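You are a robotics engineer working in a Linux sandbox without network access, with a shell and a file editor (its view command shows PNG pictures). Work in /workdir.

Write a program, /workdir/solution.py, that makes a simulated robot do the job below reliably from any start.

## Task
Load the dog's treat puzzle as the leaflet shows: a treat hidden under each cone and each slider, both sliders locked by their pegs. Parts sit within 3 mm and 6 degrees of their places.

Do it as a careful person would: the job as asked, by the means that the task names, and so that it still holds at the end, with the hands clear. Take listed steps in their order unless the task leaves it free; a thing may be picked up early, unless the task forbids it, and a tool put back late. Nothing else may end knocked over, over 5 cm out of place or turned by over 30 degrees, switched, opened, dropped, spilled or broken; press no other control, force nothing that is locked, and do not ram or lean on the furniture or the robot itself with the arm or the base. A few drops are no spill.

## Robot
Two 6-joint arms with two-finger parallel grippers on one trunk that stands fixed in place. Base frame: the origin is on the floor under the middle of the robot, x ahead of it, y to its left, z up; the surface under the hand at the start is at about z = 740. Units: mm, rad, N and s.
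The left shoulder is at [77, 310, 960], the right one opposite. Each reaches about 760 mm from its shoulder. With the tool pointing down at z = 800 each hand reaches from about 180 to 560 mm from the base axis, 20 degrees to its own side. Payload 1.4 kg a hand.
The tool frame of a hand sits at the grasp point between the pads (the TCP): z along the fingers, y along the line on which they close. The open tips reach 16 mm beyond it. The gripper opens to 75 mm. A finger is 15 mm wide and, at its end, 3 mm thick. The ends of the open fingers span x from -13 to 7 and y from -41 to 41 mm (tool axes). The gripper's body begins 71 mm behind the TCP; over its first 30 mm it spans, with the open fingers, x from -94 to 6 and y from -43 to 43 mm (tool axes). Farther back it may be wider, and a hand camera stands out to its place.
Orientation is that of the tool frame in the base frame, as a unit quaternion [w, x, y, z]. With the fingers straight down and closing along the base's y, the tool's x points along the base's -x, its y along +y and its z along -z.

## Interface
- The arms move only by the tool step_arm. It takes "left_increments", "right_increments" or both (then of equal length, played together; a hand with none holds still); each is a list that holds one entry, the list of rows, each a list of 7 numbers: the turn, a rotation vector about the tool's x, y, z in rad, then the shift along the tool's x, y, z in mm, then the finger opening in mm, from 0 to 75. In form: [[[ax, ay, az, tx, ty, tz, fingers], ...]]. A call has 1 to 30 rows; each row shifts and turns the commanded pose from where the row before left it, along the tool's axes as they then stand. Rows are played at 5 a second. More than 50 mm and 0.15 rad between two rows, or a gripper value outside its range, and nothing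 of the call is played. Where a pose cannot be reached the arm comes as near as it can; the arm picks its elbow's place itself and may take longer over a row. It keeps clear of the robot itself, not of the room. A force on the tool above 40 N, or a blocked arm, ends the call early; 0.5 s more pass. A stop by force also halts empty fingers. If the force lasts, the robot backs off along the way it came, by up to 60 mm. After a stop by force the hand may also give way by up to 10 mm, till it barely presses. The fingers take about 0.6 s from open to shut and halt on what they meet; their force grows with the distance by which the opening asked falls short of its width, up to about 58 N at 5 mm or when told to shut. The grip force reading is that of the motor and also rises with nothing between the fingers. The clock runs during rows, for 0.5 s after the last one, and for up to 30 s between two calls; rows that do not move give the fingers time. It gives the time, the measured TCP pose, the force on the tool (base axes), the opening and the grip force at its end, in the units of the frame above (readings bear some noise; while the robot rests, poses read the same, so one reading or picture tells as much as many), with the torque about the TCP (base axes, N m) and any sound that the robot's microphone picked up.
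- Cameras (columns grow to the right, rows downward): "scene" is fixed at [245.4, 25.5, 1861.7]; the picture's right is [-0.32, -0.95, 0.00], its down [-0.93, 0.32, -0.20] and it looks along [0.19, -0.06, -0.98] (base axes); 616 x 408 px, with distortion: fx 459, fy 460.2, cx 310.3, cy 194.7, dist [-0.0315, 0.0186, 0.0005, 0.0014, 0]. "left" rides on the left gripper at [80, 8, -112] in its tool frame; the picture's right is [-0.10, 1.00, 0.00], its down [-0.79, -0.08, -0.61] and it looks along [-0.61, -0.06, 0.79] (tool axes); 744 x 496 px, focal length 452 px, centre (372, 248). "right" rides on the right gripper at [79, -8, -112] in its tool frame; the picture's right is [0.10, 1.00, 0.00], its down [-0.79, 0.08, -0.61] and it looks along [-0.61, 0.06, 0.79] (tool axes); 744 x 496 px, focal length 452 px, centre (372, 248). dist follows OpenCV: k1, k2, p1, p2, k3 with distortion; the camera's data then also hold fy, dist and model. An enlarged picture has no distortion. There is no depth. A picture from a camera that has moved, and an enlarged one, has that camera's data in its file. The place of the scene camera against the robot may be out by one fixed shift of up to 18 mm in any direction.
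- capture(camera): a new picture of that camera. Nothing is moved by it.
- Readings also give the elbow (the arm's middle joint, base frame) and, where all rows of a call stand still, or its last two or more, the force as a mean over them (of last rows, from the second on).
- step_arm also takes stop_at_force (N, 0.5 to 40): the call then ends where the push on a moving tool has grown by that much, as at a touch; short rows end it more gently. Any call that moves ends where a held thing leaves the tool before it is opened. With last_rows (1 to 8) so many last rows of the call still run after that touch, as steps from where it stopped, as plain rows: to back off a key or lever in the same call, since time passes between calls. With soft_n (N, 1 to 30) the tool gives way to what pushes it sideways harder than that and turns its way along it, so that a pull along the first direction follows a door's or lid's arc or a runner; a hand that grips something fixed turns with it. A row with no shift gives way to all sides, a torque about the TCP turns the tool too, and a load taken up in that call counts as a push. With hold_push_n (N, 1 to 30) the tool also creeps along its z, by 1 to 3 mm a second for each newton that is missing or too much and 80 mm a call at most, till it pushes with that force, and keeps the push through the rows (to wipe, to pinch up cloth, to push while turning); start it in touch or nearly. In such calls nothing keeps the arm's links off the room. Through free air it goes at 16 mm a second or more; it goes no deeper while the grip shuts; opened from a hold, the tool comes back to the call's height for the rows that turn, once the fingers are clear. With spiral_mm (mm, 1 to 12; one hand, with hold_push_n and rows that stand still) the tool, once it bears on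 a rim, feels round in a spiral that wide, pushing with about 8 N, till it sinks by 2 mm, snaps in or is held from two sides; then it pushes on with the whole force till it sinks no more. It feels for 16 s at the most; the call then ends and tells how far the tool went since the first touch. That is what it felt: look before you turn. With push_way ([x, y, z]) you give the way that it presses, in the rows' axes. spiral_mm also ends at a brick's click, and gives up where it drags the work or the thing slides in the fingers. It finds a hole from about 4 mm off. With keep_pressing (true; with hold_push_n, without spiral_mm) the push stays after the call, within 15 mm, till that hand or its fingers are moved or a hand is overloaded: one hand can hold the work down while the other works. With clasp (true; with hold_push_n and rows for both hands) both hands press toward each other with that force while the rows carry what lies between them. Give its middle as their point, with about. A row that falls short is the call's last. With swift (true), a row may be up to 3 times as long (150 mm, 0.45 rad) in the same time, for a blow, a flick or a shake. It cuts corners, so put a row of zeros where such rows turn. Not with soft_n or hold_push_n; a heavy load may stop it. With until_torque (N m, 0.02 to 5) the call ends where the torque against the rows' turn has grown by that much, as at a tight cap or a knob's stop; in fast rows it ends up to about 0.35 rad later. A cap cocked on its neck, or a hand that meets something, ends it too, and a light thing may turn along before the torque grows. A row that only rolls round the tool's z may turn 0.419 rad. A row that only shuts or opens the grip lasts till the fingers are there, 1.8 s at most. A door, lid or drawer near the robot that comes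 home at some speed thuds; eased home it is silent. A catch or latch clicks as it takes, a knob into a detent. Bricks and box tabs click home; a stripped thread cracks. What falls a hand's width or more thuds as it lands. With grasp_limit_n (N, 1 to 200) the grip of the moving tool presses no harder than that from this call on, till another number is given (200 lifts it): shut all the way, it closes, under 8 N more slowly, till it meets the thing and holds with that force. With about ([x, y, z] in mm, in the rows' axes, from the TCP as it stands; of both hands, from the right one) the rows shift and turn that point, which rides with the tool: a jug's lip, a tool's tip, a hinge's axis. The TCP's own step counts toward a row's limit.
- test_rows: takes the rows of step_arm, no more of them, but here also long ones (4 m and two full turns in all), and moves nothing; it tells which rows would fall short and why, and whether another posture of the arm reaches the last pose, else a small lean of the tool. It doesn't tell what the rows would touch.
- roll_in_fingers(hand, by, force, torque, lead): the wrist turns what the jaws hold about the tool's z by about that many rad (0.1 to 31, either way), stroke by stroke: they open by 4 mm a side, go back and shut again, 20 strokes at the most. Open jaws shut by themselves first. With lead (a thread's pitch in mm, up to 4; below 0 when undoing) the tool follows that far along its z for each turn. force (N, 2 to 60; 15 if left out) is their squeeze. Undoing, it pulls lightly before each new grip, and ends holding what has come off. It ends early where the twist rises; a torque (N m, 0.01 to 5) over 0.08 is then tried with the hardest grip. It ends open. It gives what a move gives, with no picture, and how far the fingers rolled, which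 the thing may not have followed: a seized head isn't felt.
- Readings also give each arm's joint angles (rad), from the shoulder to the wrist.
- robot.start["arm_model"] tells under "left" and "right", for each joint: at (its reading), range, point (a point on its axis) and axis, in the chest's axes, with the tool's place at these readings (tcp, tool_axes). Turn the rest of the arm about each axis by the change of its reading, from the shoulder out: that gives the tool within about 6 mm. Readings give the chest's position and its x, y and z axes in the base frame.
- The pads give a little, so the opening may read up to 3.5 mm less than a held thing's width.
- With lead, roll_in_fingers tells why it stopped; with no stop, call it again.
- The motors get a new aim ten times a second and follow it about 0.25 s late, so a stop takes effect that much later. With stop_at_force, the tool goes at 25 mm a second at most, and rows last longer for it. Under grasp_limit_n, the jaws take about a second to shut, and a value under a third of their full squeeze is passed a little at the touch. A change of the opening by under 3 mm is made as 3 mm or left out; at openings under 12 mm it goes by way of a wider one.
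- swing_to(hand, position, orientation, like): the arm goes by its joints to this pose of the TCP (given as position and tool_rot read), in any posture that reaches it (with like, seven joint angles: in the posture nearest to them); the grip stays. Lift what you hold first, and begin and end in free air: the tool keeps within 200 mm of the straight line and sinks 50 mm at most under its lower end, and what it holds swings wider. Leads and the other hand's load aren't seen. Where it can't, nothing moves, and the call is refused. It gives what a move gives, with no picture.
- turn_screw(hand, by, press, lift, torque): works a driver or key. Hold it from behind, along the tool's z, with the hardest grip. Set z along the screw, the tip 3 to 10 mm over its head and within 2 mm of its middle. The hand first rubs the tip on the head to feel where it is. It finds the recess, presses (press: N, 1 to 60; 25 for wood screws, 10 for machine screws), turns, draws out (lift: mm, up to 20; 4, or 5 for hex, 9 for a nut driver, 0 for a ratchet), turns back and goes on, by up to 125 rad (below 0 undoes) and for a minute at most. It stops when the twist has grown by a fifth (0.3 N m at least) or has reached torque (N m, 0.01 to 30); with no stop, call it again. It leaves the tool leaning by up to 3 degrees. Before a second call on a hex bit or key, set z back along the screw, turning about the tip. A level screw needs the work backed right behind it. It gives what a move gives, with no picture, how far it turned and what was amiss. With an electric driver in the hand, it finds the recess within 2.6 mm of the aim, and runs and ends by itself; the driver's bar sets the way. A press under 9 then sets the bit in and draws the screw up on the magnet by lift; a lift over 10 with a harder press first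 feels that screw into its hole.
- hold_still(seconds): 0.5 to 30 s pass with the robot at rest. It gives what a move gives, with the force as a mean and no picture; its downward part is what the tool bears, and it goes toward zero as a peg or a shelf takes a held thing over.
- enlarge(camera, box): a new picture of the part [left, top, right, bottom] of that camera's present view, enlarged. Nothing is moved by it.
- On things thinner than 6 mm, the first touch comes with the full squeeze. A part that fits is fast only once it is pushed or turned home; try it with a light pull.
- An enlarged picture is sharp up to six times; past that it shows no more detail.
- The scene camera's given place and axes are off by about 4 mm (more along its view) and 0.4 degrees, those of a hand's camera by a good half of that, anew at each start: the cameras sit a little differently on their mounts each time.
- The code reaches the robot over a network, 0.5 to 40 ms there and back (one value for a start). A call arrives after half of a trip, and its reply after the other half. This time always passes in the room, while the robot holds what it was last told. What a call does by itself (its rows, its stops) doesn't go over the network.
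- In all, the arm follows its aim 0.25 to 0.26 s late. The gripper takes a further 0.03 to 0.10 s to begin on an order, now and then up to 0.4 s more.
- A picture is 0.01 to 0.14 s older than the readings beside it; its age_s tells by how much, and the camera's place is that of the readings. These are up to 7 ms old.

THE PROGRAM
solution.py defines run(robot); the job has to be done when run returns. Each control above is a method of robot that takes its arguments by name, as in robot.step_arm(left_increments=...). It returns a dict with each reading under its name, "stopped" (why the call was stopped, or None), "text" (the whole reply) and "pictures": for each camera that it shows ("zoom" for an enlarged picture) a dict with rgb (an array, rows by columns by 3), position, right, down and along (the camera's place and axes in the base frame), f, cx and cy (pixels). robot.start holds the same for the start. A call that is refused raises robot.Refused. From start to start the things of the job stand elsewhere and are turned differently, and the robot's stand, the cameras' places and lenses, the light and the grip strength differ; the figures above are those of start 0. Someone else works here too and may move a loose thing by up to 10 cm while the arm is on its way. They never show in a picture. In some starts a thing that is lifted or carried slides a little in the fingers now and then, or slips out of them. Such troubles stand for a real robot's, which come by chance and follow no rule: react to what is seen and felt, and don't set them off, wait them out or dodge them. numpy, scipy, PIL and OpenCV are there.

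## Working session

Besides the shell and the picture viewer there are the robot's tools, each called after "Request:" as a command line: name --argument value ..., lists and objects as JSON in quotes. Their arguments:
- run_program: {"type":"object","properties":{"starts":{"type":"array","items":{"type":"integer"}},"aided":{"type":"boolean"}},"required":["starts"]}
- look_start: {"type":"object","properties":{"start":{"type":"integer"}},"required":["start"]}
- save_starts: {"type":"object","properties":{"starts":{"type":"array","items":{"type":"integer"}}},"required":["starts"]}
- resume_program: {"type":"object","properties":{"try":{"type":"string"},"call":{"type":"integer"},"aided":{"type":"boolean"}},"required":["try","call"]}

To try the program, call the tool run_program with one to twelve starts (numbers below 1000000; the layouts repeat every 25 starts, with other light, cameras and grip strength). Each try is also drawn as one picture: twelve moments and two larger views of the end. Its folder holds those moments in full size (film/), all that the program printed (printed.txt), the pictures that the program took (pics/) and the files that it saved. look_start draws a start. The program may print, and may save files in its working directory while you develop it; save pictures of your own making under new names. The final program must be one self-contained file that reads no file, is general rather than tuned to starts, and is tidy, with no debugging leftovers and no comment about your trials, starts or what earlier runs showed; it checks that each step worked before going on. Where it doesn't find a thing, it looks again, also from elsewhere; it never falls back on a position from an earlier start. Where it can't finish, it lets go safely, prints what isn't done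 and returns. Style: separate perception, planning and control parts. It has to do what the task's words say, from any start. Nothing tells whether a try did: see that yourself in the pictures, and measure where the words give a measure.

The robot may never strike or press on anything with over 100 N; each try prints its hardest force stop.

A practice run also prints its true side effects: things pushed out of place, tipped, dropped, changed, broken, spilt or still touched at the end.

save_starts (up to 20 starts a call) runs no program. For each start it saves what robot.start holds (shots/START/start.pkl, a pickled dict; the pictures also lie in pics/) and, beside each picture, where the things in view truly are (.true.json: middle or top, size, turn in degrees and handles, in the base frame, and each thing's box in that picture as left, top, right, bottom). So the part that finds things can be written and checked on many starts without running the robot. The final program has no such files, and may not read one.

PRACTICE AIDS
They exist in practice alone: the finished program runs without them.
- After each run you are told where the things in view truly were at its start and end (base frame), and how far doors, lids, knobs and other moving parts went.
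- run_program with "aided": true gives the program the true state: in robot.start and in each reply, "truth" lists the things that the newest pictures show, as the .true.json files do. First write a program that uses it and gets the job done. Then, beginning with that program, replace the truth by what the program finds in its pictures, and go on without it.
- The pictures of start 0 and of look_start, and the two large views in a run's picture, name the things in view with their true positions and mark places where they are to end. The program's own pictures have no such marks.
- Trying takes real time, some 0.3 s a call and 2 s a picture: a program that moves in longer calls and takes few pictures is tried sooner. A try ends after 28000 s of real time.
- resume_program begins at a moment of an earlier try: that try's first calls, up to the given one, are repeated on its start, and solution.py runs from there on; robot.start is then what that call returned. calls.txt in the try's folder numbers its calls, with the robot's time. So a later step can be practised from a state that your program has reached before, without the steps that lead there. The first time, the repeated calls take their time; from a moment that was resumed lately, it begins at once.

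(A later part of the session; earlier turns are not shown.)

```bash
cd /workdir/dev; wc -l src/*.py; cmp /workdir/solution.py final_053.py && echo same; cat src/40_planning.py
```

```text
    34 src/00_head.py
   101 src/10_geometry.py
   330 src/20_models.py
   428 src/30_perception.py
   181 src/32_scene.py
    63 src/35_calibration.py
   493 src/40_planning.py
   130 src/50_arm.py
   380 src/60_skills.py
   241 src/70_job.py
  2381 total
same
# ---------------------------------------------------------------- planning

TILTS = np.radians([*range(-35, 50, 5), *np.arange(50, 66, 1.5)])
AZIMUTHS = np.radians(np.arange(0, 360, 10))
ALL_TILTS = np.radians(np.arange(-85, 141, 5))
GRIP_POINT = np.array([-1.5, 0.0, 7.0])
EASY_ROOM = np.array([0.5, 0.5, 0.9, 0.6, 0.7, 0.6])
LEAST_ROOM = np.array([0.1, 0.1, 0.42, 0.14, 0.12, 0.06])
FOLDED = np.array([0, -0.2, 2.05, 1.1, 0, 0])
RELEASE_SLACK = 10.0
TREAT_SLACK = 3.5
LOOK_BACK = 40.0
DETOUR_COST = 1.2
ELBOW_ROOM = 190.0
AIMED_FIT = 2.2


class World:
    """What stands where: the loose things, and for each filled slot its part's pose on the board.

    `hidden` tells which of the table's `spots` the scene camera cannot see.
    """

    def __init__(self, table):
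        self.table, self.platform, self.board, self.leaflet = table, np.eye(4), None, None
        self.loose, self.placed = [], {}
        self.spots = apply(table, grid(range(180, 830, 30), range(-540, 541, 30), [8]))
        self.hidden = np.zeros(len(self.spots), bool)

    def vacant(self, shape):
        return [slot for slot in SLOTS if slot.shape is shape and slot not in self.placed]

    def missing(self, shape):
        return len(self.vacant(shape)) > sum(thing.shape is shape for thing in self.loose)

    def add(self, things):
        """Takes in those of these things that are not known yet."""
        self.loose += [thing for thing in things if all(length((thing.pose - other.pose)[:2, 3]) > 22
                                                        for other in self.parts() if other.shape is thing.shape)]

    def neighbours(self, thing):
        """The other loose parts near a thing, first those between it and the robot."""
        near = [other for other in self.loose if 0 < length(other.middle - thing.middle) < ELBOW_ROOM]
        return sorted(near, key=lambda other: length(other.middle - thing.middle + (70, 0, 0)))

    def well_under(self, thing):
        """The vacant well into which a loose treat has fallen, or None."""
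        middle = apply(inverse(self.board), [thing.middle])[0]
        return next((slot for slot in self.vacant(TREAT) if thing.shape is TREAT
                     and length((middle - slot.home[:3, 3])[:2]) < 9), None)

    def offset(self, slot):
        return (self.placed[slot] - slot.home)[:2, 3]

    def askew(self, shape):
        return [slot for slot in self.placed if slot.shape is shape and length(self.offset(slot)) > AIMED_FIT]

    def parts(self, without=None):
        """All parts but one loose thing or the part in one slot."""
        return [thing for thing in self.loose if thing is not without] + [
            Thing(slot.shape, self.board @ place) for slot, place in self.placed.items() if slot is not without]

    def mask_surroundings(self, view, margin):
        """Marks in a view the platform, the leaflet, and all that is beside the table."""
        pixels = np.stack(np.meshgrid(*map(np.arange, view.size)), -1)
        view.covered |= ~over_table(self.table, view.at_height(pixels, TABLE + 20))
        for solid, pose in ((PLATFORM, self.platform), (LEAFLET, self.leaflet)):
            if pose is not None:
                view.covered |= grown(view.silhouette(solid.pieces, pose), margin)

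    def find_loose(self, view, shapes, margin):
        """The parts of these shapes that show in a view, other than those in their slots."""
        self.mask_surroundings(view, margin)
        view.board = self.board
        for slot, place in self.placed.items():
            view.covered |= grown(view.silhouette(slot.shape.pieces, self.board @ place), margin)
        return [thing for shape in shapes for thing in find_things(view, shape)]

    def clearance(self, points, without=None, board=True):
        """For each set of points, the least distance from the things on and around the table."""
        solids = [(PLATFORM, self.platform), (RAILING, self.table), (LEAFLET, self.leaflet),
                  (BOARD.block, self.board if board else None)]
        solids += [(thing.shape, thing.pose) for thing in self.parts(without)]
        distance = np.full(points.shape[:-1], 60.0)
        for solid, pose in solids:
            if pose is not None:
                corners = apply(pose, np.vstack(solid.pieces))
                near = np.all((points > corners.min(0) - 60) & (points < corners.max(0) + 60), -1)
                distance[near] = np.minimum(distance[near], solid.distance(apply(inverse(pose), points[near])))
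        return distance.min(-1)

    def bare(self, spots):
        return over_table(self.table, spots, 40) & (self.clearance(spots[:, None]) > 45) & (spots[:, 0] < 640)


@dataclass
class Transfer:
    """One pick and place; the part goes into the slot, or with no slot onto the table at the spot."""
    cost: float
    hand: str
    thing: Thing
    grip: np.ndarray
    width: float
    slot: Slot = None
    spot: np.ndarray = None


def cheapest(transfers):
    return min((way for way in transfers if np.isfinite(way.cost)), key=lambda way: way.cost, default=None)


def cheapest_grip(thing, grips, width, hand, costs, **target):
    index = np.unravel_index(costs.argmin(), costs.shape)
    return Transfer(costs[index], hand, thing, grips[index], width, **target)


def look_pose(tools):
    """From where the hand looks at a part before it moves in to grip it."""
    return raised(tools @ moved(0, 0, -LOOK_BACK), 12)


def pick_opening(thing, width):
    return min(width + (9 if thing.on_board else 20), WIDE_OPEN)


def grips_at(tip_height, tilts=TILTS):
    """Tool poses in a part's frame, by tilt and azimuth."""
    tilt = tilts[:, None]
    height = tip_height + 9 * np.cos(tilt) + np.where(tilt > 0, 7, -5) * np.sin(tilt)
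    return moved(0, 0, height) @ pointing(AZIMUTHS, tilt) @ moved(*-GRIP_POINT)


def all_grips(shape, width, tip_height):
    """Grips from any side; those in which the pads would not meet the part at this width are not numbers."""
    grips = grips_at(tip_height, ALL_TILTS)
    clear = shape.distance(apply(grips, finger_points(width + 1, range(0, 72, 4)))).min(-1) > 0
    meets = shape.distance(apply(grips, grid((-8, -4, 0, 4), [width / 2 - 1], (4, 8, 12)))).min(-1) < 0
    square = (shape is not SLIDER or width == shape.width) | (np.abs(np.sin(2 * AZIMUTHS)) < 0.1)
    return np.where((clear & meets & square)[..., None, None], grips, np.nan)


def spins(shape):
    """The turns about its own axis that leave a part looking the same."""
    return np.array([0, np.pi]) if shape is SLIDER else AZIMUTHS


def over_spins(shape, costs):
    """For each grip, the least cost over the turns that leave the part looking the same."""
    steps = np.rint(spins(shape) / AZIMUTHS[1]).astype(int)
    return np.min([np.roll(costs, step, -1) for step in steps], 0)


def finger_lift(tools, opening, gap=0.0):
    """How far above these poses, given in the board's frame, the fingers have to stay to leave this gap."""
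    points = apply(tools, finger_points(opening, (0, 2, 4, 6, 8, 10, 12, 15, 19, 25, 35)))
    return np.maximum((BOARD.surface(points, 1.2) + gap - points[..., 2]).max(-1), 0)


def drop_height(tools):
    """From how high over its place a treat has to be let go, given the tool poses that would put it there."""
    return finger_lift(tools, TREAT.width + TREAT_SLACK, 1.5)


def varied(tools, merit, count):
    """Poses of high merit that differ from each other, the best first."""
    chosen = []
    for _ in range(count):
        chosen.append(tools[merit.argmax()])
        apart = length(tools[:, :3, 3] - chosen[-1][:3, 3]) / 90, length(tools[:, :3, 1] - chosen[-1][:3, 1]) / 0.6
        merit = merit * (1 - 0.7 * np.exp(-np.hypot(*apart) ** 2))
    return chosen


class Planner:
    """Chooses parts, hands, grips and paths, and shuns the hands and tool poses listed in `mishaps`."""

    def __init__(self, world, calibration):
        self.world, self.calibration = world, calibration
        self.mishaps = []

    def strain(self, hand, tools):
        """Grows as the joints near their limits or the elbow straightens; infinite beyond reach."""
        room = self.calibration.room(hand, self.calibration.read_joints(hand, tools))
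        return np.where(np.all(room > LEAST_ROOM, -1), 4 * np.sum(np.maximum(1 - room / EASY_ROOM, 0) ** 2, -1), np.inf)

    def effort(self, hand, tools, opening, without=None, at_board=False):
        """The cost of working at these tool poses: joint strain, tilt, and nearness to other things."""
        cost = self.strain(hand, tools) + 0.3 * self.strain(hand, raised(tools, 35))
        usable = np.isfinite(cost) & (tools[..., 2, 2] < -0.3) & (np.abs(tools[..., 2, 1]) < 0.5)
        cost[~usable], tools = np.inf, tools[usable]
        body, tips = apply(tools, body_points(hand, opening)), apply(tools, tip_points(opening))
        room = np.min([self.world.clearance(body, without), body[..., 2].min(-1) - TABLE,
                       self.world.clearance(tips, without, board=not at_board)], 0)
        cost[usable] += np.where((room > 3) & (tips[..., 2].min(-1) > TABLE + 1.5),
                                 2 * np.maximum(1 - room / 20, 0) ** 2, np.inf)
        cost[usable] += 0.6 * (tool_tilt(tools) - 0.25) ** 2 + 8 * tools[:, 2, 1] ** 2
        for other, pose in self.mishaps:
            alike = (other == hand) * np.exp((np.sum(tools[:, :3, :3] * pose[:3, :3], (1, 2)) - 3) / 0.3)
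            cost[usable] += (0.1 + 0.6 * alike) * np.exp(-(length(tools[:, :2, 3] - pose[:2, 3]) / 70) ** 2)
        return cost

    def blindness(self, tools, point, without, board):
        """The cost of other things standing between the hand's camera and a point."""
        rays = ((tools @ CAMERA)[..., None, :3, 3] - point) * np.linspace(0.2, 1, 10)[:, None]
        return 3 * np.clip(1 - self.world.clearance(point + rays, without, board) / 20, 0, 1.5) ** 2

    def pick_costs(self, hand, thing, grips, width):
        tools, opening = thing.pose @ grips, pick_opening(thing, width)
        cost = np.maximum(self.effort(hand, tools, opening, thing, thing.on_board),
                          self.effort(hand, look_pose(tools), opening, thing) - 1)
        usable = np.isfinite(cost)
        cost[usable] += np.maximum(*(self.blindness(poses, apply(thing.pose, [8 * UP])[0], thing, not thing.on_board)
                                     for poses in (look_pose(tools[usable]), tools[usable])))
        if thing.on_board:
            cost[usable] += np.where(finger_lift(inverse(self.world.board) @ tools[usable], opening) > 0, np.inf, 0)
        return cost

    def slot_costs(self, hand, slot, grips):
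        """The cost of putting a part into a slot with these grips; a flat view of the board counts against them."""
        board, opening = self.world.board, slot.shape.width + RELEASE_SLACK
        flat_view = 12 * np.maximum(tool_tilt(grips) - 0.52, 0) ** 2
        if slot.shape is TREAT:
            lift = drop_height(slot.home @ grips)
            tools = board @ raised(slot.home @ grips, lift)
            return flat_view + 0.25 * np.maximum(lift - 9.6, 0) + self.effort(hand, tools, opening, None, True)
        places = (slot.entry, slot.home) if slot.shape is SLIDER else (slot.home,)
        cost = np.max([self.effort(hand, board @ place @ grips, opening, None, True) for place in places], 0)
        rim = apply(board, [(*slot.entry[:2, 3], slot.rim)])[0]
        return (cost + flat_view + 0.3 * self.blindness(board @ slot.entry @ grips, rim, None, False)
                + np.where(finger_lift(slot.home @ grips, opening) > 0, np.inf, 0))

    def free_spots(self, count, without=None):
        """Places on the table with room around them, the best first."""
        spots = grid(np.arange(270, 520, 30), np.arange(-330, 200, 30), [TABLE + 5])
        room = np.minimum(self.world.clearance(spots[:, None] + circle(45, 0, 8), without), 45)
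        reach = np.max([length(spots[:, :2] - shoulder(hand)[:2]) for hand in SIDE], 0)
        merit, chosen = np.where(room > 8, room - np.maximum(reach - 420, 0) / 4, -np.inf), []
        while len(chosen) < count and np.isfinite(merit.max()):
            chosen.append(spots[merit.argmax()])
            merit[length(spots - chosen[-1]) < 80] = -np.inf
        return [on_table(x, y, 0) for x, y, _ in chosen]

    def next_transfer(self, shape):
        """The first move of the cheapest way to bring loose parts of this shape into their slots."""
        loose = [thing for thing in self.world.loose if thing.shape is shape]
        slots, grips, spots = self.world.vacant(shape), grips_at(shape.tip_height), self.free_spots(3)
        picks = {thing: {hand: self.pick_costs(hand, thing, grips, shape.width) for hand in SIDE}
                 for thing in loose if thing.upright and not thing.on_board}
        things = [thing for thing in picks if np.isfinite(list(picks[thing].values())).any()]
        if not things:
            return self.last_resort(shape, loose)
        ends = {(hand, slot): over_spins(shape, self.slot_costs(hand, slot, grips)) for hand in SIDE for slot in slots}
        stops = [{hand: self.pick_costs(hand, Thing(shape, spot), grips, shape.width) for hand in SIDE}
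                 for spot in spots]
        options = {}
        for thing, slot in itertools.product(things, slots):
            transfer = partial(cheapest_grip, thing, grips, shape.width)
            ways = [transfer(hand, picks[thing][hand] + ends[hand, slot], slot=slot) for hand in SIDE]
            for (spot, stop), step in itertools.product(zip(spots, stops), range(18 if shape is SLIDER else 1)):
                stop = {hand: np.roll(costs, -step, -1) for hand, costs in stop.items()}
                onward = DETOUR_COST + min((stop[hand] + ends[hand, slot]).min() for hand in SIDE)
                ways += [transfer(hand, picks[thing][hand] + over_spins(shape, stop[hand]) + onward,
                                  spot=spot @ turned(Z, AZIMUTHS[step])) for hand in SIDE]
            options[thing, slot] = min(ways, key=lambda way: way.cost)
        costs = np.array([[min(options[thing, slot].cost, 100) for slot in slots] for thing in things])
        best = cheapest(options[things[i], slots[j]] for i, j in zip(*linear_sum_assignment(costs)))
        if best is None:
            raise Setback(f"the place of a {shape.name} is out of reach")
        return best

    def last_resort(self, shape, things):
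        """For parts that no usual grip gets at: a transfer that retrieves one, or else clears a neighbour away."""
        transfers = (self.retrieval(thing, self.free_spots(3, thing)) for thing in things)
        clearings = (self.retrieval(other, [spot for spot in self.free_spots(8)
                                            if length(spot[:3, 3] - thing.middle) > ELBOW_ROOM][:3])
                     for thing in things for other in self.world.neighbours(thing))
        transfer = next(filter(None, itertools.chain(transfers, clearings)), None)
        if transfer is None:
            raise Setback(f"no {shape.name} is within reach" if things else f"no loose {shape.name} is to be seen")
        return transfer

    def retrieval(self, thing, spots):
        """A transfer that stands a fallen or outlying part up at one of these spots, or else lays it there; or None.

        If no square grip will do, the fingers close askew and so turn the part between them.
        """
        for skews in ((0,), (-0.2, 0.2), (-0.4, 0.4)):
            best = cheapest(way for skew, hold in itertools.product(skews, thing.shape.holds)
                            for way in self._retrievals(thing, spots, skew, *hold))
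            if best:
                return best
        return self.tipping(thing, spots) if thing.shape is TREAT else None

    def tipping(self, thing, spots):
        """A transfer that takes a treat that stands on edge by its faces and lets it fall flat at a spot; or None."""
        turn, flip, short = grid(AZIMUTHS, (-np.pi / 2, np.pi / 2), (3, 5, 7)).T
        grips = TREAT.middle @ turned(Z, turn) @ turned(X, flip) @ moved(0, 0, -TIP - short)
        return cheapest(cheapest_grip(thing, grips, TREAT.height, hand,
                                      self.pick_costs(hand, thing, grips, TREAT.height) + short / 5, spot=spot)
                        for hand in SIDE for spot in spots[:1])

    def _retrievals(self, thing, spots, skew, width, tip_height):
        shape, grips = thing.shape, all_grips(thing.shape, width, tip_height)
        skewed = grips @ turned(Z, skew) @ moved(0, 0, -11 * abs(skew))
        room = shape.distance(apply(skewed, finger_points(pick_opening(thing, width), range(0, 72, 4)))).min(-1)
        picks = {hand: self.pick_costs(hand, thing, skewed, width) + np.where(room > 1, width != shape.width, np.inf)
                 for hand in SIDE}
        if not np.isfinite(list(picks.values())).any():
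            return
        transfer, leans = partial(cheapest_grip, thing, skewed, width), np.abs(ALL_TILTS[:, None] - ALL_TILTS)
        for spot in spots:
            uprights = {hand: self.effort(hand, spot @ grips, width + RELEASE_SLACK, thing) for hand in SIDE}
            stand = {hand: np.min(costs.min(1) + np.where(leans < shape.safe_lean, 4 * leans ** 2, np.inf), 1)[:, None]
                     for hand, costs in uprights.items()}
            yield from (transfer(hand, picks[hand] + stand[hand], spot=spot) for hand in SIDE)
            for lying in [] if thing.upright else spot @ shape.toppled(shape.fallen, 8):
                there = {hand: self.pick_costs(hand, Thing(shape, lying), grips, width) for hand in SIDE}
                onward = 2 * DETOUR_COST + min((there[hand] + stand[hand]).min() for hand in SIDE)
                for hand in SIDE:
                    yield transfer(hand, picks[hand] + over_spins(shape, there[hand]) + onward, spot=lying)

    def landing(self, hand, held, opening, spot):
        """The cost and the tool pose of letting a held part go so that it comes to rest at the spot."""
        shape, upright = held.shape, lean(spot) < 0.1
        turns = AZIMUTHS if upright else spins(shape)
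        leans = np.array([-1.08, 1.08]) if by_faces(held.pose) else np.linspace(-1, 1, 11) * shape.safe_lean * upright
        tools = (spot @ turned(Z, turns) @ inverse(held.pose))[:, None] @ turned(X if by_faces(held.pose) else Y, leans)
        tools = shape.grounded(tools @ held.pose, TABLE) @ inverse(held.pose)
        costs = self.effort(hand, tools, opening) + 4 * leans ** 2
        costs += (shape is SLIDER) * 3 * np.abs(np.sin(turns))[:, None]
        return costs.min(), tools[np.unravel_index(costs.argmin(), costs.shape)]

    def doubtful(self, thing):
        """Whether a thing needs a close look before it is reached for."""
        troubled = any(length(pose[:2, 3] - thing.middle[:2]) < 70 for _, pose in self.mishaps)
        return not thing.upright or thing.on_board or troubled

    def stroking(self, slot):
        """A hand, and its pose about the point of touch, for stroking a treat across its well, best not forwards."""
        touches = pointing(AZIMUTHS, np.radians([[17], [24], [31], [38], [45]])) @ moved(-5.5, 0, -TIP)
        tools, astray = moved(*slot.home[:3, 3] + TREAT.height * UP) @ touches, unit(self.world.offset(slot))
        lift = np.maximum(*(finger_lift(moved(*astray * mm, 0) @ tools, 0, 1.2) for mm in (9, -4)))
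        forwards = np.maximum(0.2 - unit(touches[..., :2, 2]) @ astray, 0)
        efforts = np.array([self.effort(hand, self.world.board @ tools, 0, slot, True) for hand in SIDE])
        return self._best_hand(efforts + 0.4 * lift + 1.2 * forwards ** 2, touches, slot)

    def sliding(self, slot):
        """A hand and a grip for sliding home a slider that is already in its channel."""
        grips, places = grips_at(SLIDER.tip_height), (self.world.placed[slot], slot.home)
        tools = [self.world.board @ moved(*place[:3, 3]) @ grips for place in places]
        costs = np.max([[self.effort(hand, tool, SLIDER.width + 14, slot, True) for hand in SIDE] for tool in tools], 0)
        return self._best_hand(costs, grips, slot)

    @staticmethod
    def _best_hand(costs, tools, slot):
        hand, *index = np.unravel_index(costs.argmin(), costs.shape)
        if not np.isfinite(costs.min()):
            raise Setback(f"the {slot.name} is out of reach")
        return list(SIDE)[hand], tools[tuple(index)]

    def best_spin(self, costs, shape):
        if not np.isfinite(costs.min()):
            raise Setback(f"the {shape.name} cannot be put there as it is held")
        return turned(Z, spins(shape)[costs.argmin()])

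    def folded(self, hand, swings):
        """Tool poses with the arm drawn in and the hand well above the table, swung so far to the arm's own side."""
        return self.calibration.true_pose(hand, FOLDED + np.outer(SIDE[hand] * np.radians(swings), np.eye(6)[0]))

    def route(self, hand, start, goals, points):
        """Joint readings on a clear way to the first goal that has one, if need be with the arm drawn in."""
        for goal in goals:
            path = self.arch(hand, start, goal, points)
            if path is not None:
                return path
        hubs = self.folded(hand, range(-45, 76, 15))
        for goal in goals[:3]:
            for hub in hubs[np.argsort(sum(length((hubs - end)[:, :2, 3]) for end in (start, goal)))]:
                legs = self.arch(hand, start, hub, points), self.arch(hand, hub, goal, points)
                if all(leg is not None for leg in legs):
                    return np.vstack(legs)
        raise Setback(f"there is no clear way for the {hand} hand")

    def arch(self, hand, start, goal, points):
        """Joint readings from one tool pose up, across and down to another, clear of everything; or None."""
        to_joints = partial(self.calibration.read_joints, hand)
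        ends = np.minimum(self.calibration.room(hand, to_joints(np.array([start, goal]))).min(0), EASY_ROOM)
        widest, path = -np.inf, None
        for lift, swing in itertools.product((0, 20, 40, 65, 95, 130), (False, True)):
            height = min(start[2, 3], goal[2, 3]) + lift
            tops = [raised(pose, max(height - pose[2, 3], 0)) for pose in (start, goal)]
            across = np.linspace(*to_joints(np.array(tops)), 30) if swing else to_joints(straight(*tops, 30))
            room = self.calibration.room(hand, across)
            poses = self.calibration.true_pose(hand, across)
            reach = length(poses[:, :2, 3] - shoulder(hand)[:2])
            if (np.all(room > np.minimum(EASY_ROOM / 2, ends) - 0.1 * np.maximum(ends, 0.1))
                    and reach.min() > min(reach[0], reach[-1], 260) - 15):
                gaps = self.world.clearance(apply(poses, points))
                if gaps.min() > max(widest + 2, min(4, *gaps[[0, -1]] - 1) if lift > 60 else 4):
                    widest = gaps.min()
                    path = np.vstack([to_joints(straight(start, tops[0])), across, to_joints(straight(tops[1], goal))])
                if widest > 18:
                    break
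        return path

    def onward(self, hand, held, opening):
        """The best slot, or else spot on the table, for a part in the fingers that comes free at this opening."""
        shape, grips = held.shape, turned(Z, spins(held.shape)) @ inverse(held.pose)
        slots = self.world.vacant(shape) if opening < shape.width + RELEASE_SLACK + 5 else []
        transfer = partial(Transfer, hand=hand, thing=held, grip=None, width=None)
        ways = [transfer(self.slot_costs(hand, slot, grips).min(), slot=slot) for slot in slots]
        ways += [transfer(DETOUR_COST + 1 + self.landing(hand, held, opening, spot)[0], spot=spot)
                 for spot in self.free_spots(8)]
        best = cheapest(ways)
        if best is None:
            raise Setback(f"the {shape.name} cannot be put anywhere as it is held")
        return best

    def out_of_the_way(self, hand, tools, eye):
        """Those of these tool poses that are safe, first the ones in which the arm hides least from the eye."""
        _, elbow, wrist, _ = link_poses(hand, self.calibration.true_joints(hand, tools))
        body = apply(tools, body_points(hand, WIDE_OPEN))
        forearm = np.linspace(elbow[:, :3, 3], wrist[:, :3, 3], 12, axis=1)
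        points = np.concatenate([forearm, body[:, ::3]], 1)
        shadows = eye + (points - eye) * ((TABLE - eye[2]) / (points[..., 2:] - eye[2]))
        hiding = 1.0 * over_table(self.world.table, shadows, 30)
        if self.world.board is not None:
            hiding += 3 * (length(shadows - self.world.board[:3, 3]) < 230)
        costs = hiding.mean(1) + 0.1 * self.strain(hand, tools) + np.where(self.world.clearance(body) > 30, 0, np.inf)
        return tools[np.argsort(costs)][:np.isfinite(costs).sum()]

    def parking_poses(self, hand, eye):
        return self.out_of_the_way(hand, self.folded(hand, range(0, 91, 15)), eye)

    def waiting_poses(self, hand, tool, eye):
        """Poses low over bare table, for a hand that holds a part and keeps it leaning as it does."""
        x, y, yaw = grid(range(280, 470, 60), SIDE[hand] * np.arange(140, 500, 60), AZIMUTHS[::3]).T
        tools = moved(x, y, TABLE + 95) @ turned(Z, yaw) @ moved(*-tool[:3, 3]) @ tool
        below = np.column_stack([x, y, np.full(len(x), TABLE)])
        usable = over_table(self.world.table, below, 110) & (self.world.clearance(below[:, None]) > 35)
        return self.out_of_the_way(hand, tools[usable], eye)

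    def lookouts(self, hand):
        """Tool poses well above the table that the hand reaches easily, and where its camera then is."""
        swing, reach, height, yaw, tilt = grid(np.arange(-1.2, 1.3, 0.24), range(260, 560, 58), (125, 160),
                                               (-0.5, 0, 0.5), np.arange(0, 1.1, 0.25)).T
        tools = moved(*shoulder(hand)[:2], TABLE) @ turned(Z, swing) @ moved(reach, 0, height) @ pointing(yaw, tilt)
        tools = tools[(tools[:, 0, 3] > 280) & (np.abs(tools[:, 1, 3] + 90) < 430)]
        tools = tools[(self.effort(hand, tools, WIDE_OPEN) < 1.0) & (self.strain(hand, tools) < 0.3)]
        return tools, (tools @ CAMERA)[:, :3, 3]

    def plain_views(self, hand):
        """Tool poses in which the hand's camera sees the open fingertips against the bare table."""
        tools, eyes = self.lookouts(hand)
        rays = apply(tools, grid((-2, 13), (-46, -30, 30, 46), [TIP])) - eyes[:, None]
        behind = np.hstack([eyes[:, None] + rays * (TABLE + z - eyes[:, None, 2:]) / rays[..., 2:] for z in (5, 30)])
        merit = np.minimum(self.world.clearance(behind), 40) * over_table(self.world.table, behind, 90).all(1)
        return varied(tools, merit * (1 - self.effort(hand, tools, WIDE_OPEN) / 4), 4)

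    def board_views(self, hand, board):
        """Tool poses from which the hand's camera sees much of a board at this pose."""
        tools, eyes = self.lookouts(hand)
        share = in_sight(apply(inverse(tools), apply(board, BOARD.points[::8]))).mean(1)
        rays = eyes - apply(board, [BOARD.TOP * UP])
        return varied(tools, share * unit(rays)[:, 2] / np.maximum(length(rays), 300), 6)

    def close_look(self, thing):
        """A hand and a tool pose from which its camera has a near, steep and free view of a thing."""
        options = []
        for hand in SIDE:
            tools, eyes = self.lookouts(hand)
            shown = in_sight(apply(inverse(tools), thing.middle + circle(45, 0, 8))).mean(1)
            hindered = self.blindness(tools, thing.middle, thing, not thing.on_board)
            hindered += self.effort(hand, tools, WIDE_OPEN)
            merit = shown ** 3 * unit(eyes - thing.middle)[:, 2] / length(eyes - thing.middle) / (1 + hindered)
            options.append((merit.max(), hand, tools[merit.argmax()]))
        return max(options, key=lambda option: option[0])[1:]

    def search_views(self, count):
        """Hands and tool poses that look over the table between them, first where the scene camera cannot."""
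        options, seen, spots = [], [], self.world.spots
        for hand in SIDE:
            tools, eyes = self.lookouts(hand)
            options += [(hand, tool) for tool in tools]
            seen.append(in_sight(apply(inverse(tools), spots)) & (unit(eyes[:, None] - spots)[..., 2] > 0.6))
        seen = np.vstack(seen)
        worth = np.where(self.world.hidden, 5.0, 1.0) * (self.world.clearance(spots[:, None]) > 5)
        for _ in range(count):
            best = np.argmax(seen @ worth)
            worth[seen[best]] /= 8
            yield options[best]
```

```bash
cd /workdir/dev; cat src/00_head.py src/10_geometry.py src/20_models.py
```

```text
"""Loads the treat puzzle in the leaflet's order: treats, sliders, pegs, cones.

The file has five parts: geometry, models, perception, planning and control.
Lengths are in mm, angles in rad, and poses are 4 x 4 matrices.
"""
import copy
import itertools
from collections import Counter
from contextlib import suppress
from dataclasses import dataclass
from functools import partial

import cv2
import numpy as np
from scipy.ndimage import binary_fill_holes
from scipy.optimize import least_squares, linear_sum_assignment
from scipy.spatial import ConvexHull
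from scipy.spatial.transform import Rotation

TABLE = 740.0
TABLE_NEAR, TABLE_FAR, TABLE_HALF_WIDTH = 130.0, 840.0, 590.0
SIDE = {"left": 1, "right": -1}
X, Y, Z = 0, 1, 2
UP = np.array([0.0, 0.0, 1.0])


class Setback(Exception):
    """A step did not go as planned; the scene has to be looked at again."""


class Slip(Setback):
    """The held part has shifted in the fingers, and its new pose is known."""


# ---------------------------------------------------------------- geometry

def turned(axis, angle):
    angle = np.asarray(angle, float)
    i, j = (axis + 1) % 3, (axis + 2) % 3
    pose = np.zeros(angle.shape + (4, 4))
    pose[..., axis, axis] = pose[..., 3, 3] = 1
    pose[..., i, i] = pose[..., j, j] = np.cos(angle)
    pose[..., j, i], pose[..., i, j] = np.sin(angle), -np.sin(angle)
    return pose


def moved(x, y, z):
    shift = np.stack(np.broadcast_arrays(x, y, z), -1)
    pose = np.tile(np.eye(4), shift.shape[:-1] + (1, 1))
    pose[..., :3, 3] = shift
    return pose


def raised(pose, height):
    return moved(0, 0, height) @ pose


def nudged(pose, change):
    """The pose turned about its own origin and shifted, both in world axes."""
    result = pose.copy()
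    result[:3, :3] = Rotation.from_rotvec(change[:3]).as_matrix() @ pose[:3, :3]
    result[:3, 3] += change[3:]
    return result


def change_between(start, goal):
    turn = Rotation.from_matrix(goal[:3, :3] @ start[:3, :3].T).as_rotvec()
    return np.concatenate([turn, goal[:3, 3] - start[:3, 3]])


def straight(start, goal, count=12):
    change = change_between(start, goal)
    return np.array([nudged(start, change * share) for share in np.linspace(0, 1, count)])


def apply(pose, points):
    return np.asarray(points, float) @ np.swapaxes(pose[..., :3, :3], -1, -2) + pose[..., None, :3, 3]


def inverse(pose):
    return np.linalg.inv(pose)


def length(vectors):
    return np.linalg.norm(vectors, axis=-1)


def unit(vectors):
    return vectors / (length(vectors)[..., None] + 1e-12)


def heading(pose):
    return np.arctan2(pose[..., 1, 0] - pose[..., 0, 1], pose[..., 0, 0] + pose[..., 1, 1])


def bearing(tool):
    """The level direction in which a tool faces, square to its closing line."""
    return np.arctan2(-tool[..., 0, 1], tool[..., 1, 1])


def tool_tilt(tool):
    return np.arctan2(-tool[..., 2, 0], -tool[..., 2, 2])


def lean(pose):
    return np.arccos(np.clip(pose[..., 2, 2], -1, 1))


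def on_table(x, y, yaw):
    return moved(x, y, TABLE) @ turned(Z, yaw)


def levelled(pose):
    return on_table(*pose[:2, 3], heading(pose))


def pointing(yaw, tilt):
    """Tool orientation with a level closing line and the fingers tilted from straight down towards yaw."""
    return turned(Z, yaw) @ turned(Y, np.pi - np.asarray(tilt))


def circle(radius, height, count):
    angle = np.arange(count) * 2 * np.pi / count
    return np.stack([radius * np.cos(angle), radius * np.sin(angle), np.full(count, height)], 1)


def along(start, end, spacing):
    count = max(1, round(length(np.subtract(end, start)) / spacing))
    return np.asarray(start) + np.outer((np.arange(count) + 0.5) / count, np.subtract(end, start))


def grid(*axes):
    return np.array(list(itertools.product(*axes)), float)


# ---------------------------------------------------------------- models: the robot

UPPER_ARM, FOREARM, ELBOW_KINK = 264.0, np.hypot(60, 245), np.arctan2(60, 245)
JOINT_LOW = np.array([-2.5, -1.5, ELBOW_KINK, -1.53, -1.53, -2.06])
JOINT_HIGH = np.array([2.5, 2.0, 3.0, 1.53, 1.53, 2.06])
TIP, TIP_ROUNDING = 16.0, 0.55
WIDE_OPEN = 75.0
CAMERA = moved(80, 0, -112) @ turned(Y, -0.657)


def shoulder(hand):
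    return np.array([60.0, 300.0 * SIDE[hand], 960.0])


def link_poses(hand, q):
    """Poses of the shoulder, the elbow, the wrist and the tool."""
    q = np.moveaxis(q, -1, 0)
    upper = moved(*shoulder(hand)) @ turned(Z, q[0]) @ moved(20, 0, 0) @ turned(Y, q[1])
    elbow = upper @ moved(0, 0, UPPER_ARM) @ turned(Y, q[2])
    wrist = elbow @ moved(-60, 0, 245) @ turned(Y, q[3])
    tool = wrist @ moved(0, 0, 74) @ turned(X, q[4]) @ turned(Z, q[5]) @ moved(44, 0, 166.3)
    return upper, elbow, wrist, tool


def tool_pose(hand, q):
    return link_poses(hand, q)[-1]


def joint_angles(hand, tool):
    """Inverse kinematics; a pose beyond reach comes out with a straight elbow."""
    wrist = (tool @ moved(-44, 0, -166.3))[..., :3, 3] - shoulder(hand)
    swing = np.arctan2(wrist[..., 1], wrist[..., 0])
    rest = turned(Z, -swing) @ tool
    pitch = np.arctan2(rest[..., 0, 2], rest[..., 2, 2]) % (2 * np.pi)
    out = length(wrist[..., :2]) - 20 - 74 * np.sin(pitch)
    up = wrist[..., 2] - 74 * np.cos(pitch)
    bend = np.arccos(np.clip((out ** 2 + up ** 2 - UPPER_ARM ** 2 - FOREARM ** 2) / (2 * UPPER_ARM * FOREARM), -1, 1))
    lift = np.arctan2(out, up) - np.arctan2(FOREARM * np.sin(bend), UPPER_ARM + FOREARM * np.cos(bend))
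    elbow = bend + ELBOW_KINK
    return np.stack([swing, lift, elbow, pitch - lift - elbow, -np.arcsin(np.clip(rest[..., 1, 2], -1, 1)),
                     np.arctan2(rest[..., 1, 0], rest[..., 1, 1])], -1)


def finger_corners(opening, side, depth):
    """Corners of one finger's cross-section at this depth behind its tip, in the tool frame."""
    faces = opening / 2 + np.array([0, np.interp(depth, (0, 16, 71), (3, 5, 22))])
    return grid([-6.5 - 0.9 * depth, 5.5 + 0.03 * depth], side * faces, [TIP - depth])


def finger_points(opening, depths):
    sections = [finger_corners(opening, side, depth) for side in (1, -1) for depth in depths]
    return np.vstack(sections + [(section[:2] + section[2:]) / 2 for section in sections])


def body_points(hand, opening):
    """Points on the fingers' roots, the gripper's body and the camera, in the tool frame."""
    body = grid([-94, -45, 8], [-45, -15, 15, 45], [-58, -100])
    camera = grid([0], np.array([-11, 11]) + 8 * SIDE[hand], [0])
    outline = [(101.5, 0, -123), (89, 0, -107), (73, 0, -120), (50, 0, -116), (25, 0, -116)]
    motor = grid([-75, -13], [-25, 25], [-140, -190, -240])
    return np.vstack([finger_points(opening, (27, 40, 55, 71)), body, motor] + [camera + spot for spot in outline])


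def in_sight(points):
    """Which of these points, given in the tool frame, the hand's camera sees past the open fingers."""
    up, side, ahead = np.moveaxis(apply(inverse(CAMERA), points), -1, 0)
    past_fingers = (up > 0.12 * ahead) | (np.abs(side) < 0.2 * ahead) & (up > -0.3 * ahead)
    return (np.abs(side) < 0.75 * ahead) & (up < 0.5 * ahead) & past_fingers


def arm_pieces(hand, q):
    """Convex pieces that hold the whole arm, with a margin."""
    upper, elbow, wrist, tool = link_poses(hand, q)
    ball = 62 * unit(grid(*[(-1, 0, 1)] * 3))
    joints = [pose[:3, 3] for pose in (upper, elbow, elbow @ moved(-60, 0, 0), wrist, tool @ moved(-44, 0, -150))]
    gripper = apply(tool, np.vstack([body_points(hand, WIDE_OPEN), tip_points(WIDE_OPEN)]))
    links = [np.vstack([a + ball, b + ball]) for a, b in zip(joints, joints[1:])]
    return links + [np.vstack(gripper[:, None] + ball / 5)]


def by_faces(pose):
    """Whether a part, given in the tool frame, has its axis along the closing line."""
    return abs(pose[1, 2]) > 0.7


def between_fingers(shape, pose):
    """A part's pose in the tool frame once the pads have closed on it: square to them and midway between them."""
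    axis = pose[:3, 2]
    squared = unit(axis * ((0, 1, 0) if by_faces(pose) else (1, 0, 1)))
    centred = nudged(pose @ shape.middle, [*np.cross(axis, squared), 0, 0, 0])
    centred[1, 3] = 0
    return centred @ inverse(shape.middle)


def tip_points(opening):
    return finger_points(opening, (0, 4, 8, 12, 17))


# ---------------------------------------------------------------- models: the puzzle

class Round:
    """A solid of revolution, given by its (radius, height) profile from the bottom up."""

    def __init__(self, *profile):
        self.radius, self.height = np.array(profile, float).T
        self.steps = [(a, b) for a, b in zip(profile, profile[1:]) if b[1] > a[1]]
        self.pieces = [np.vstack([circle(*a, 24), circle(*b, 24)]) for a, b in self.steps]

    def distance(self, points):
        """Roughly how far the points lie outside; below zero inside."""
        out, up = length(points[..., :2]), points[..., 2]
        return np.min([np.maximum(out - np.interp(up, (z0, z1), (r0, r1)), np.maximum(z0 - up, up - z1))
                       for (r0, z0), (r1, z1) in self.steps], 0)

    def edges(self, eye):
        rings = [circle(r, z, 48) for r, z in zip(self.radius, self.height)]
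        points, ways = rings, [np.cross(UP, ring) for ring in rings]
        for (r0, z0), (r1, z1) in self.steps:
            cosine = (r0 + (r1 - r0) / (z1 - z0) * (eye[2] - z0)) / (length(eye[:2]) + 1e-9)
            if abs(cosine) < 1 and z1 - z0 > 3:
                for angle in np.arctan2(eye[1], eye[0]) + np.array([-1, 1]) * np.arccos(cosine):
                    start, end = apply(turned(Z, angle), [(r0, 0, z0), (r1, 0, z1)])
                    points.append(along(start, end, 2))
                    ways.append(np.tile(end - start, (len(points[-1]), 1)))
        return np.vstack(points), unit(np.vstack(ways))


class Block:
    """A convex solid, given by its corners and by the pairs of points between which its edges run."""

    def __init__(self, corners, lines=(), spacing=2.0):
        self.pieces = [np.asarray(corners, float)]
        self.faces = np.unique(ConvexHull(corners).equations.round(5), axis=0)
        samples = [(point, end - start) for start, end in lines for point in along(start, end, spacing)]
        self.points, self.ways = np.reshape(samples, (-1, 2, 3)).swapaxes(0, 1)

    def distance(self, points):
        return np.max(points @ self.faces[:, :3].T + self.faces[:, 3], -1)

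    def edges(self, _eye):
        return self.points, unit(self.ways)


def plate(half_length, half_width, clip, thickness):
    outline = [(half_length, half_width - clip), (half_length - clip, half_width)]
    outline += [(-x, y) for x, y in outline[::-1]]
    outline += [(x, -y) for x, y in outline[::-1]]
    layers = [np.array([(x, y, z) for x, y in outline]) for z in (0, thickness)]
    return Block(np.vstack(layers), [line for layer in layers for line in zip(layer, np.roll(layer, 1, 0))])


class Solids:
    """Several solids taken as one."""

    def __init__(self, solids):
        self.solids = solids
        self.pieces = [piece for solid in solids for piece in solid.pieces]

    def distance(self, points):
        return np.min([solid.distance(points) for solid in self.solids], 0)

    def edges(self, eye):
        """Points and directions of the edges that show from the eye."""
        points, ways = (np.vstack(column) for column in zip(*(solid.edges(eye) for solid in self.solids)))
        rays = points[:, None] + unit(eye - points)[:, None] * np.geomspace(0.5, 60, 16)[:, None]
        shown = self.distance(rays).min(1) > -0.02
        return points[shown], ways[shown]


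class Shape(Solids):
    """A part, with its origin in the middle of its foot.

    Each of its `holds` is a width and how far above the foot the fingertips have to stay; the first is the usual one.
    Let go at a lean of up to `safe_lean` it falls back on its foot; `fallen` lists how it can lie otherwise.
    """

    def __init__(self, name, solids, holds, safe_lean, fallen):
        super().__init__(solids)
        self.name, self.holds = name, holds
        self.width, self.tip_height = holds[0]
        self.safe_lean, self.fallen = safe_lean, np.array(fallen)
        self.corners = np.vstack(self.pieces)
        self.height = self.corners[:, 2].max()
        self.radius = length(self.corners[:, :2]).max()
        self.middle = moved(0, 0, self.height / 2)

    def grounded(self, poses, level=0.0):
        """These poses moved up or down until the part touches the level."""
        return raised(poses, level - apply(poses, self.corners)[..., 2].min(-1))

    def toppled(self, leans, count):
        """Poses on the level z = 0 with each of these leans, turned to so many headings."""
        headings = turned(Z, np.arange(count) * 2 * np.pi / count)
        return self.grounded((headings[:, None] @ leans).reshape(-1, 4, 4) @ inverse(self.middle))


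TREAT = Shape("treat", [Round((12.4, 0), (13.9, 2), (13.9, 10), (12.4, 12), (5.5, 12))],
              holds=[(28, 5.1)], safe_lean=0.8, fallen=[turned(Y, np.pi / 2)])
SLIDER = Shape("slider", [plate(27.9, 21.7, 3, 6), Round((11, 6), (11, 30), (8, 33))],
               holds=[(22, 16.5), (56, -1.0), (43.5, -1.0)], safe_lean=0.75, fallen=[turned(Y, 2.184), turned(X, 1.99)])
PEG = Shape("peg", [Round((9, 0), (11, 2), (11, 30), (13.95, 33), (13.95, 47), (10, 51))],
            holds=[(28, 30.0)], safe_lean=0.09, fallen=[turned(Y, 1.476)])
CONE = Shape("cone", [Round((22, 0), (23.9, 2), (23.9, 16), (13, 28), (13, 44), (9, 48))],
             holds=[(26, 29.5), (48, 4.0)], safe_lean=0.55, fallen=[turned(Y, 1.942), turned(Y, np.pi / 2)])
SHAPES = (TREAT, SLIDER, PEG, CONE)


def squeeze(shape, opening):
    """The stretch, in the tool frame, of a part that is held at this opening: only treats give."""
    return np.diag([1, np.interp(opening, (23.5, 27.7), (0.907, 1)) if shape is TREAT else 1, 1, 1])


@dataclass(eq=False)
class Thing:
    shape: Shape
    pose: np.ndarray

    @property
    def middle(self):
        return (self.pose @ self.shape.middle)[:3, 3]

    @property
    def upright(self):
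        return lean(self.pose) < 0.1

    @property
    def on_board(self):
        return apply(self.pose, self.shape.corners)[:, 2].min() > TABLE + 6


class Board:
    """The puzzle board: x runs along its channels, and z = 0 is its underside."""
    HALF_LENGTH, HALF_WIDTH, TOP, SEAT, FLOOR = 160.0, 100.0, 33.0, 22.0, 8.3
    CHANNEL_Y, CHANNEL_END, LIP_END, ENTRY_HALF, LIP_HALF = 50.0, 19.8, 100.1, 22.68, 17.62
    WELL_X, WELL_RADIUS, PEG_X, PEG_RADIUS = 48.0, 17.25, 90.0, 11.34
    POCKET_X, POCKET_Y, POCKET_RADIUS = 95.0, -50.0, 24.25

    def __init__(self):
        self.outline = np.array([(x * self.HALF_LENGTH, y * self.HALF_WIDTH, self.TOP)
                                 for x, y in ((1, 1), (-1, 1), (-1, -1), (1, -1))])
        self.block = Solids([plate(self.HALF_LENGTH, self.HALF_WIDTH, 0.1, self.TOP)])
        groups = list(self._lines()) + list(self._rims())
        self.points, self.outward = (np.vstack([group[i] for group in groups]) for i in (0, 1))
        self.outer = np.concatenate([np.full(len(group[0]), group[2]) for group in groups])

    def _lines(self):
        top, middle, end = self.TOP, self.CHANNEL_Y, self.HALF_LENGTH
        entry, lip = self.ENTRY_HALF, self.LIP_HALF
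        lines = [((end, -99, top), (end, middle - entry - 1, top), (1, 0), True),
                 ((end, middle + entry + 1, top), (end, 99, top), (1, 0), True),
                 ((end, middle - entry + 2, self.SEAT), (end, middle + entry - 2, self.SEAT), (1, 0), True),
                 ((self.CHANNEL_END, middle - lip + 1, top), (self.CHANNEL_END, middle + lip - 1, top), (1, 0), False)]
        for s in (1, -1):
            lines += [((0, s * self.HALF_WIDTH, top), (end - 1, s * self.HALF_WIDTH, top), (0, s), True),
                      ((self.LIP_END + 1, middle + s * entry, top), (end - 1, middle + s * entry, top), (0, -s), False),
                      ((self.CHANNEL_END + 1, middle + s * lip, top), (self.LIP_END - 1, middle + s * lip, top),
                       (0, -s), False),
                      ((self.LIP_END, middle + s * (lip + 1), top), (self.LIP_END, middle + s * (entry - 1), top),
                       (1, 0), False)]
        for (start, stop, outward, outer), mirror in itertools.product(lines, ([1, 1, 1], [-1, 1, 1])):
            points = along(start, stop, 5 if outer else 3.5)
            yield points * mirror, np.tile((*outward, 0.0), (len(points), 1)) * mirror, outer

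    def _rims(self):
        rims = [(s * self.POCKET_X, self.POCKET_Y, z, r) for s in (-1, 0, 1)
                for z, r in ((self.TOP, self.POCKET_RADIUS), (self.SEAT, self.WELL_RADIUS))]
        rims += [(s * x, self.CHANNEL_Y, self.SEAT, r) for s in (-1, 1)
                 for x, r in ((self.WELL_X, self.WELL_RADIUS), (self.PEG_X, self.PEG_RADIUS))]
        for x, y, z, radius in rims:
            rim = circle(radius, 0, round(1.8 * radius))
            yield rim + (x, y, z), -unit(rim), False

    def surface(self, points, margin=0.0):
        """Height of the board under these points, with its walls moved out by the margin."""
        x, y = np.abs(points[..., 0]), points[..., 1]
        across = np.abs(y - self.CHANNEL_Y)
        pocket = np.hypot(np.minimum(x, np.abs(x - self.POCKET_X)), y - self.POCKET_Y) + margin
        channel = (x > self.CHANNEL_END + margin) & (
            across + margin < np.where(x > self.LIP_END + margin, self.ENTRY_HALF, self.LIP_HALF))
        hole = ((pocket < self.WELL_RADIUS) | (np.hypot(x - self.WELL_X, across) + margin < self.WELL_RADIUS)
                | (np.hypot(x - self.PEG_X, across) + margin < self.PEG_RADIUS))
        beside = (x > self.HALF_LENGTH + margin) | (np.abs(y) > self.HALF_WIDTH + margin)
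        return np.select([beside, hole, channel | (pocket < self.POCKET_RADIUS)], [0, self.FLOOR, self.SEAT], self.TOP)

    def shown(self, points, eye):
        """Which of these points the board itself does not hide from the eye."""
        points = points + 0.6 * UP
        reach = np.clip((self.TOP - points[:, 2]) / np.maximum(eye[2] - points[:, 2], 1e-3), 0, 1)
        rays = points[:, None] + (eye - points)[:, None] * np.outer(reach, np.linspace(0, 1, 12))[..., None]
        return np.all(self.surface(rays) <= np.maximum(rays[..., 2], 0), 1)


BOARD = Board()
PLATFORM = Block(grid([-150, 172], [-438, 438], [800, 860]))
RAILING = Block(grid([-400, 1200], [-1200, -TABLE_HALF_WIDTH - 5], [-100, 900]))
LEAFLET = Block([(x, y, z) for x, z in ((-2, 0), (136, 272), (195, 0)) for y in (-212, 212)])
LEAFLET_MARKS = {"cone": [(-87, 42), (-127, 42), (-167, 42), (63, 74), (30, 65), (-3, 57), (112, 124)],
                 "slider": [(-107, 85), (-148, 85)], "wood": [(-107, 60), (-147, 60), (-70, 30), (-185, 30)]}
LEAFLET_LEAN = np.radians(26.8)


@dataclass(eq=False)
class Slot:
    """A part's place on the board: where it is lowered past the rim, and where it ends."""
    name: str
    shape: Shape
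    entry: np.ndarray
    home: np.ndarray
    rim: float
    cover: "Slot" = None


def puzzle_slots():
    def drop_in(name, shape, x, y, floor, rim, cover=None):
        return Slot(name, shape, moved(x, y, floor), moved(x, y, floor), rim, cover)

    b, slots = BOARD, []
    for number, s in enumerate((-1, 1), 1):
        slider = Slot(f"slider {number}", SLIDER, *(moved(s * x, b.CHANNEL_Y, b.SEAT) for x in (134, b.WELL_X)), b.TOP)
        slots += [drop_in(f"treat under {slider.name}", TREAT, s * b.WELL_X, b.CHANNEL_Y, b.FLOOR, b.TOP, slider),
                  slider, drop_in(f"peg behind {slider.name}", PEG, s * b.PEG_X, b.CHANNEL_Y, b.FLOOR, b.SEAT)]
    for number, s in enumerate((-1, 0, 1), 1):
        cone = drop_in(f"cone {number}", CONE, s * b.POCKET_X, b.POCKET_Y, b.SEAT, b.TOP)
        slots += [drop_in(f"treat under {cone.name}", TREAT, s * b.POCKET_X, b.POCKET_Y, b.FLOOR, b.TOP, cone), cone]
    return slots


SLOTS = puzzle_slots()
```

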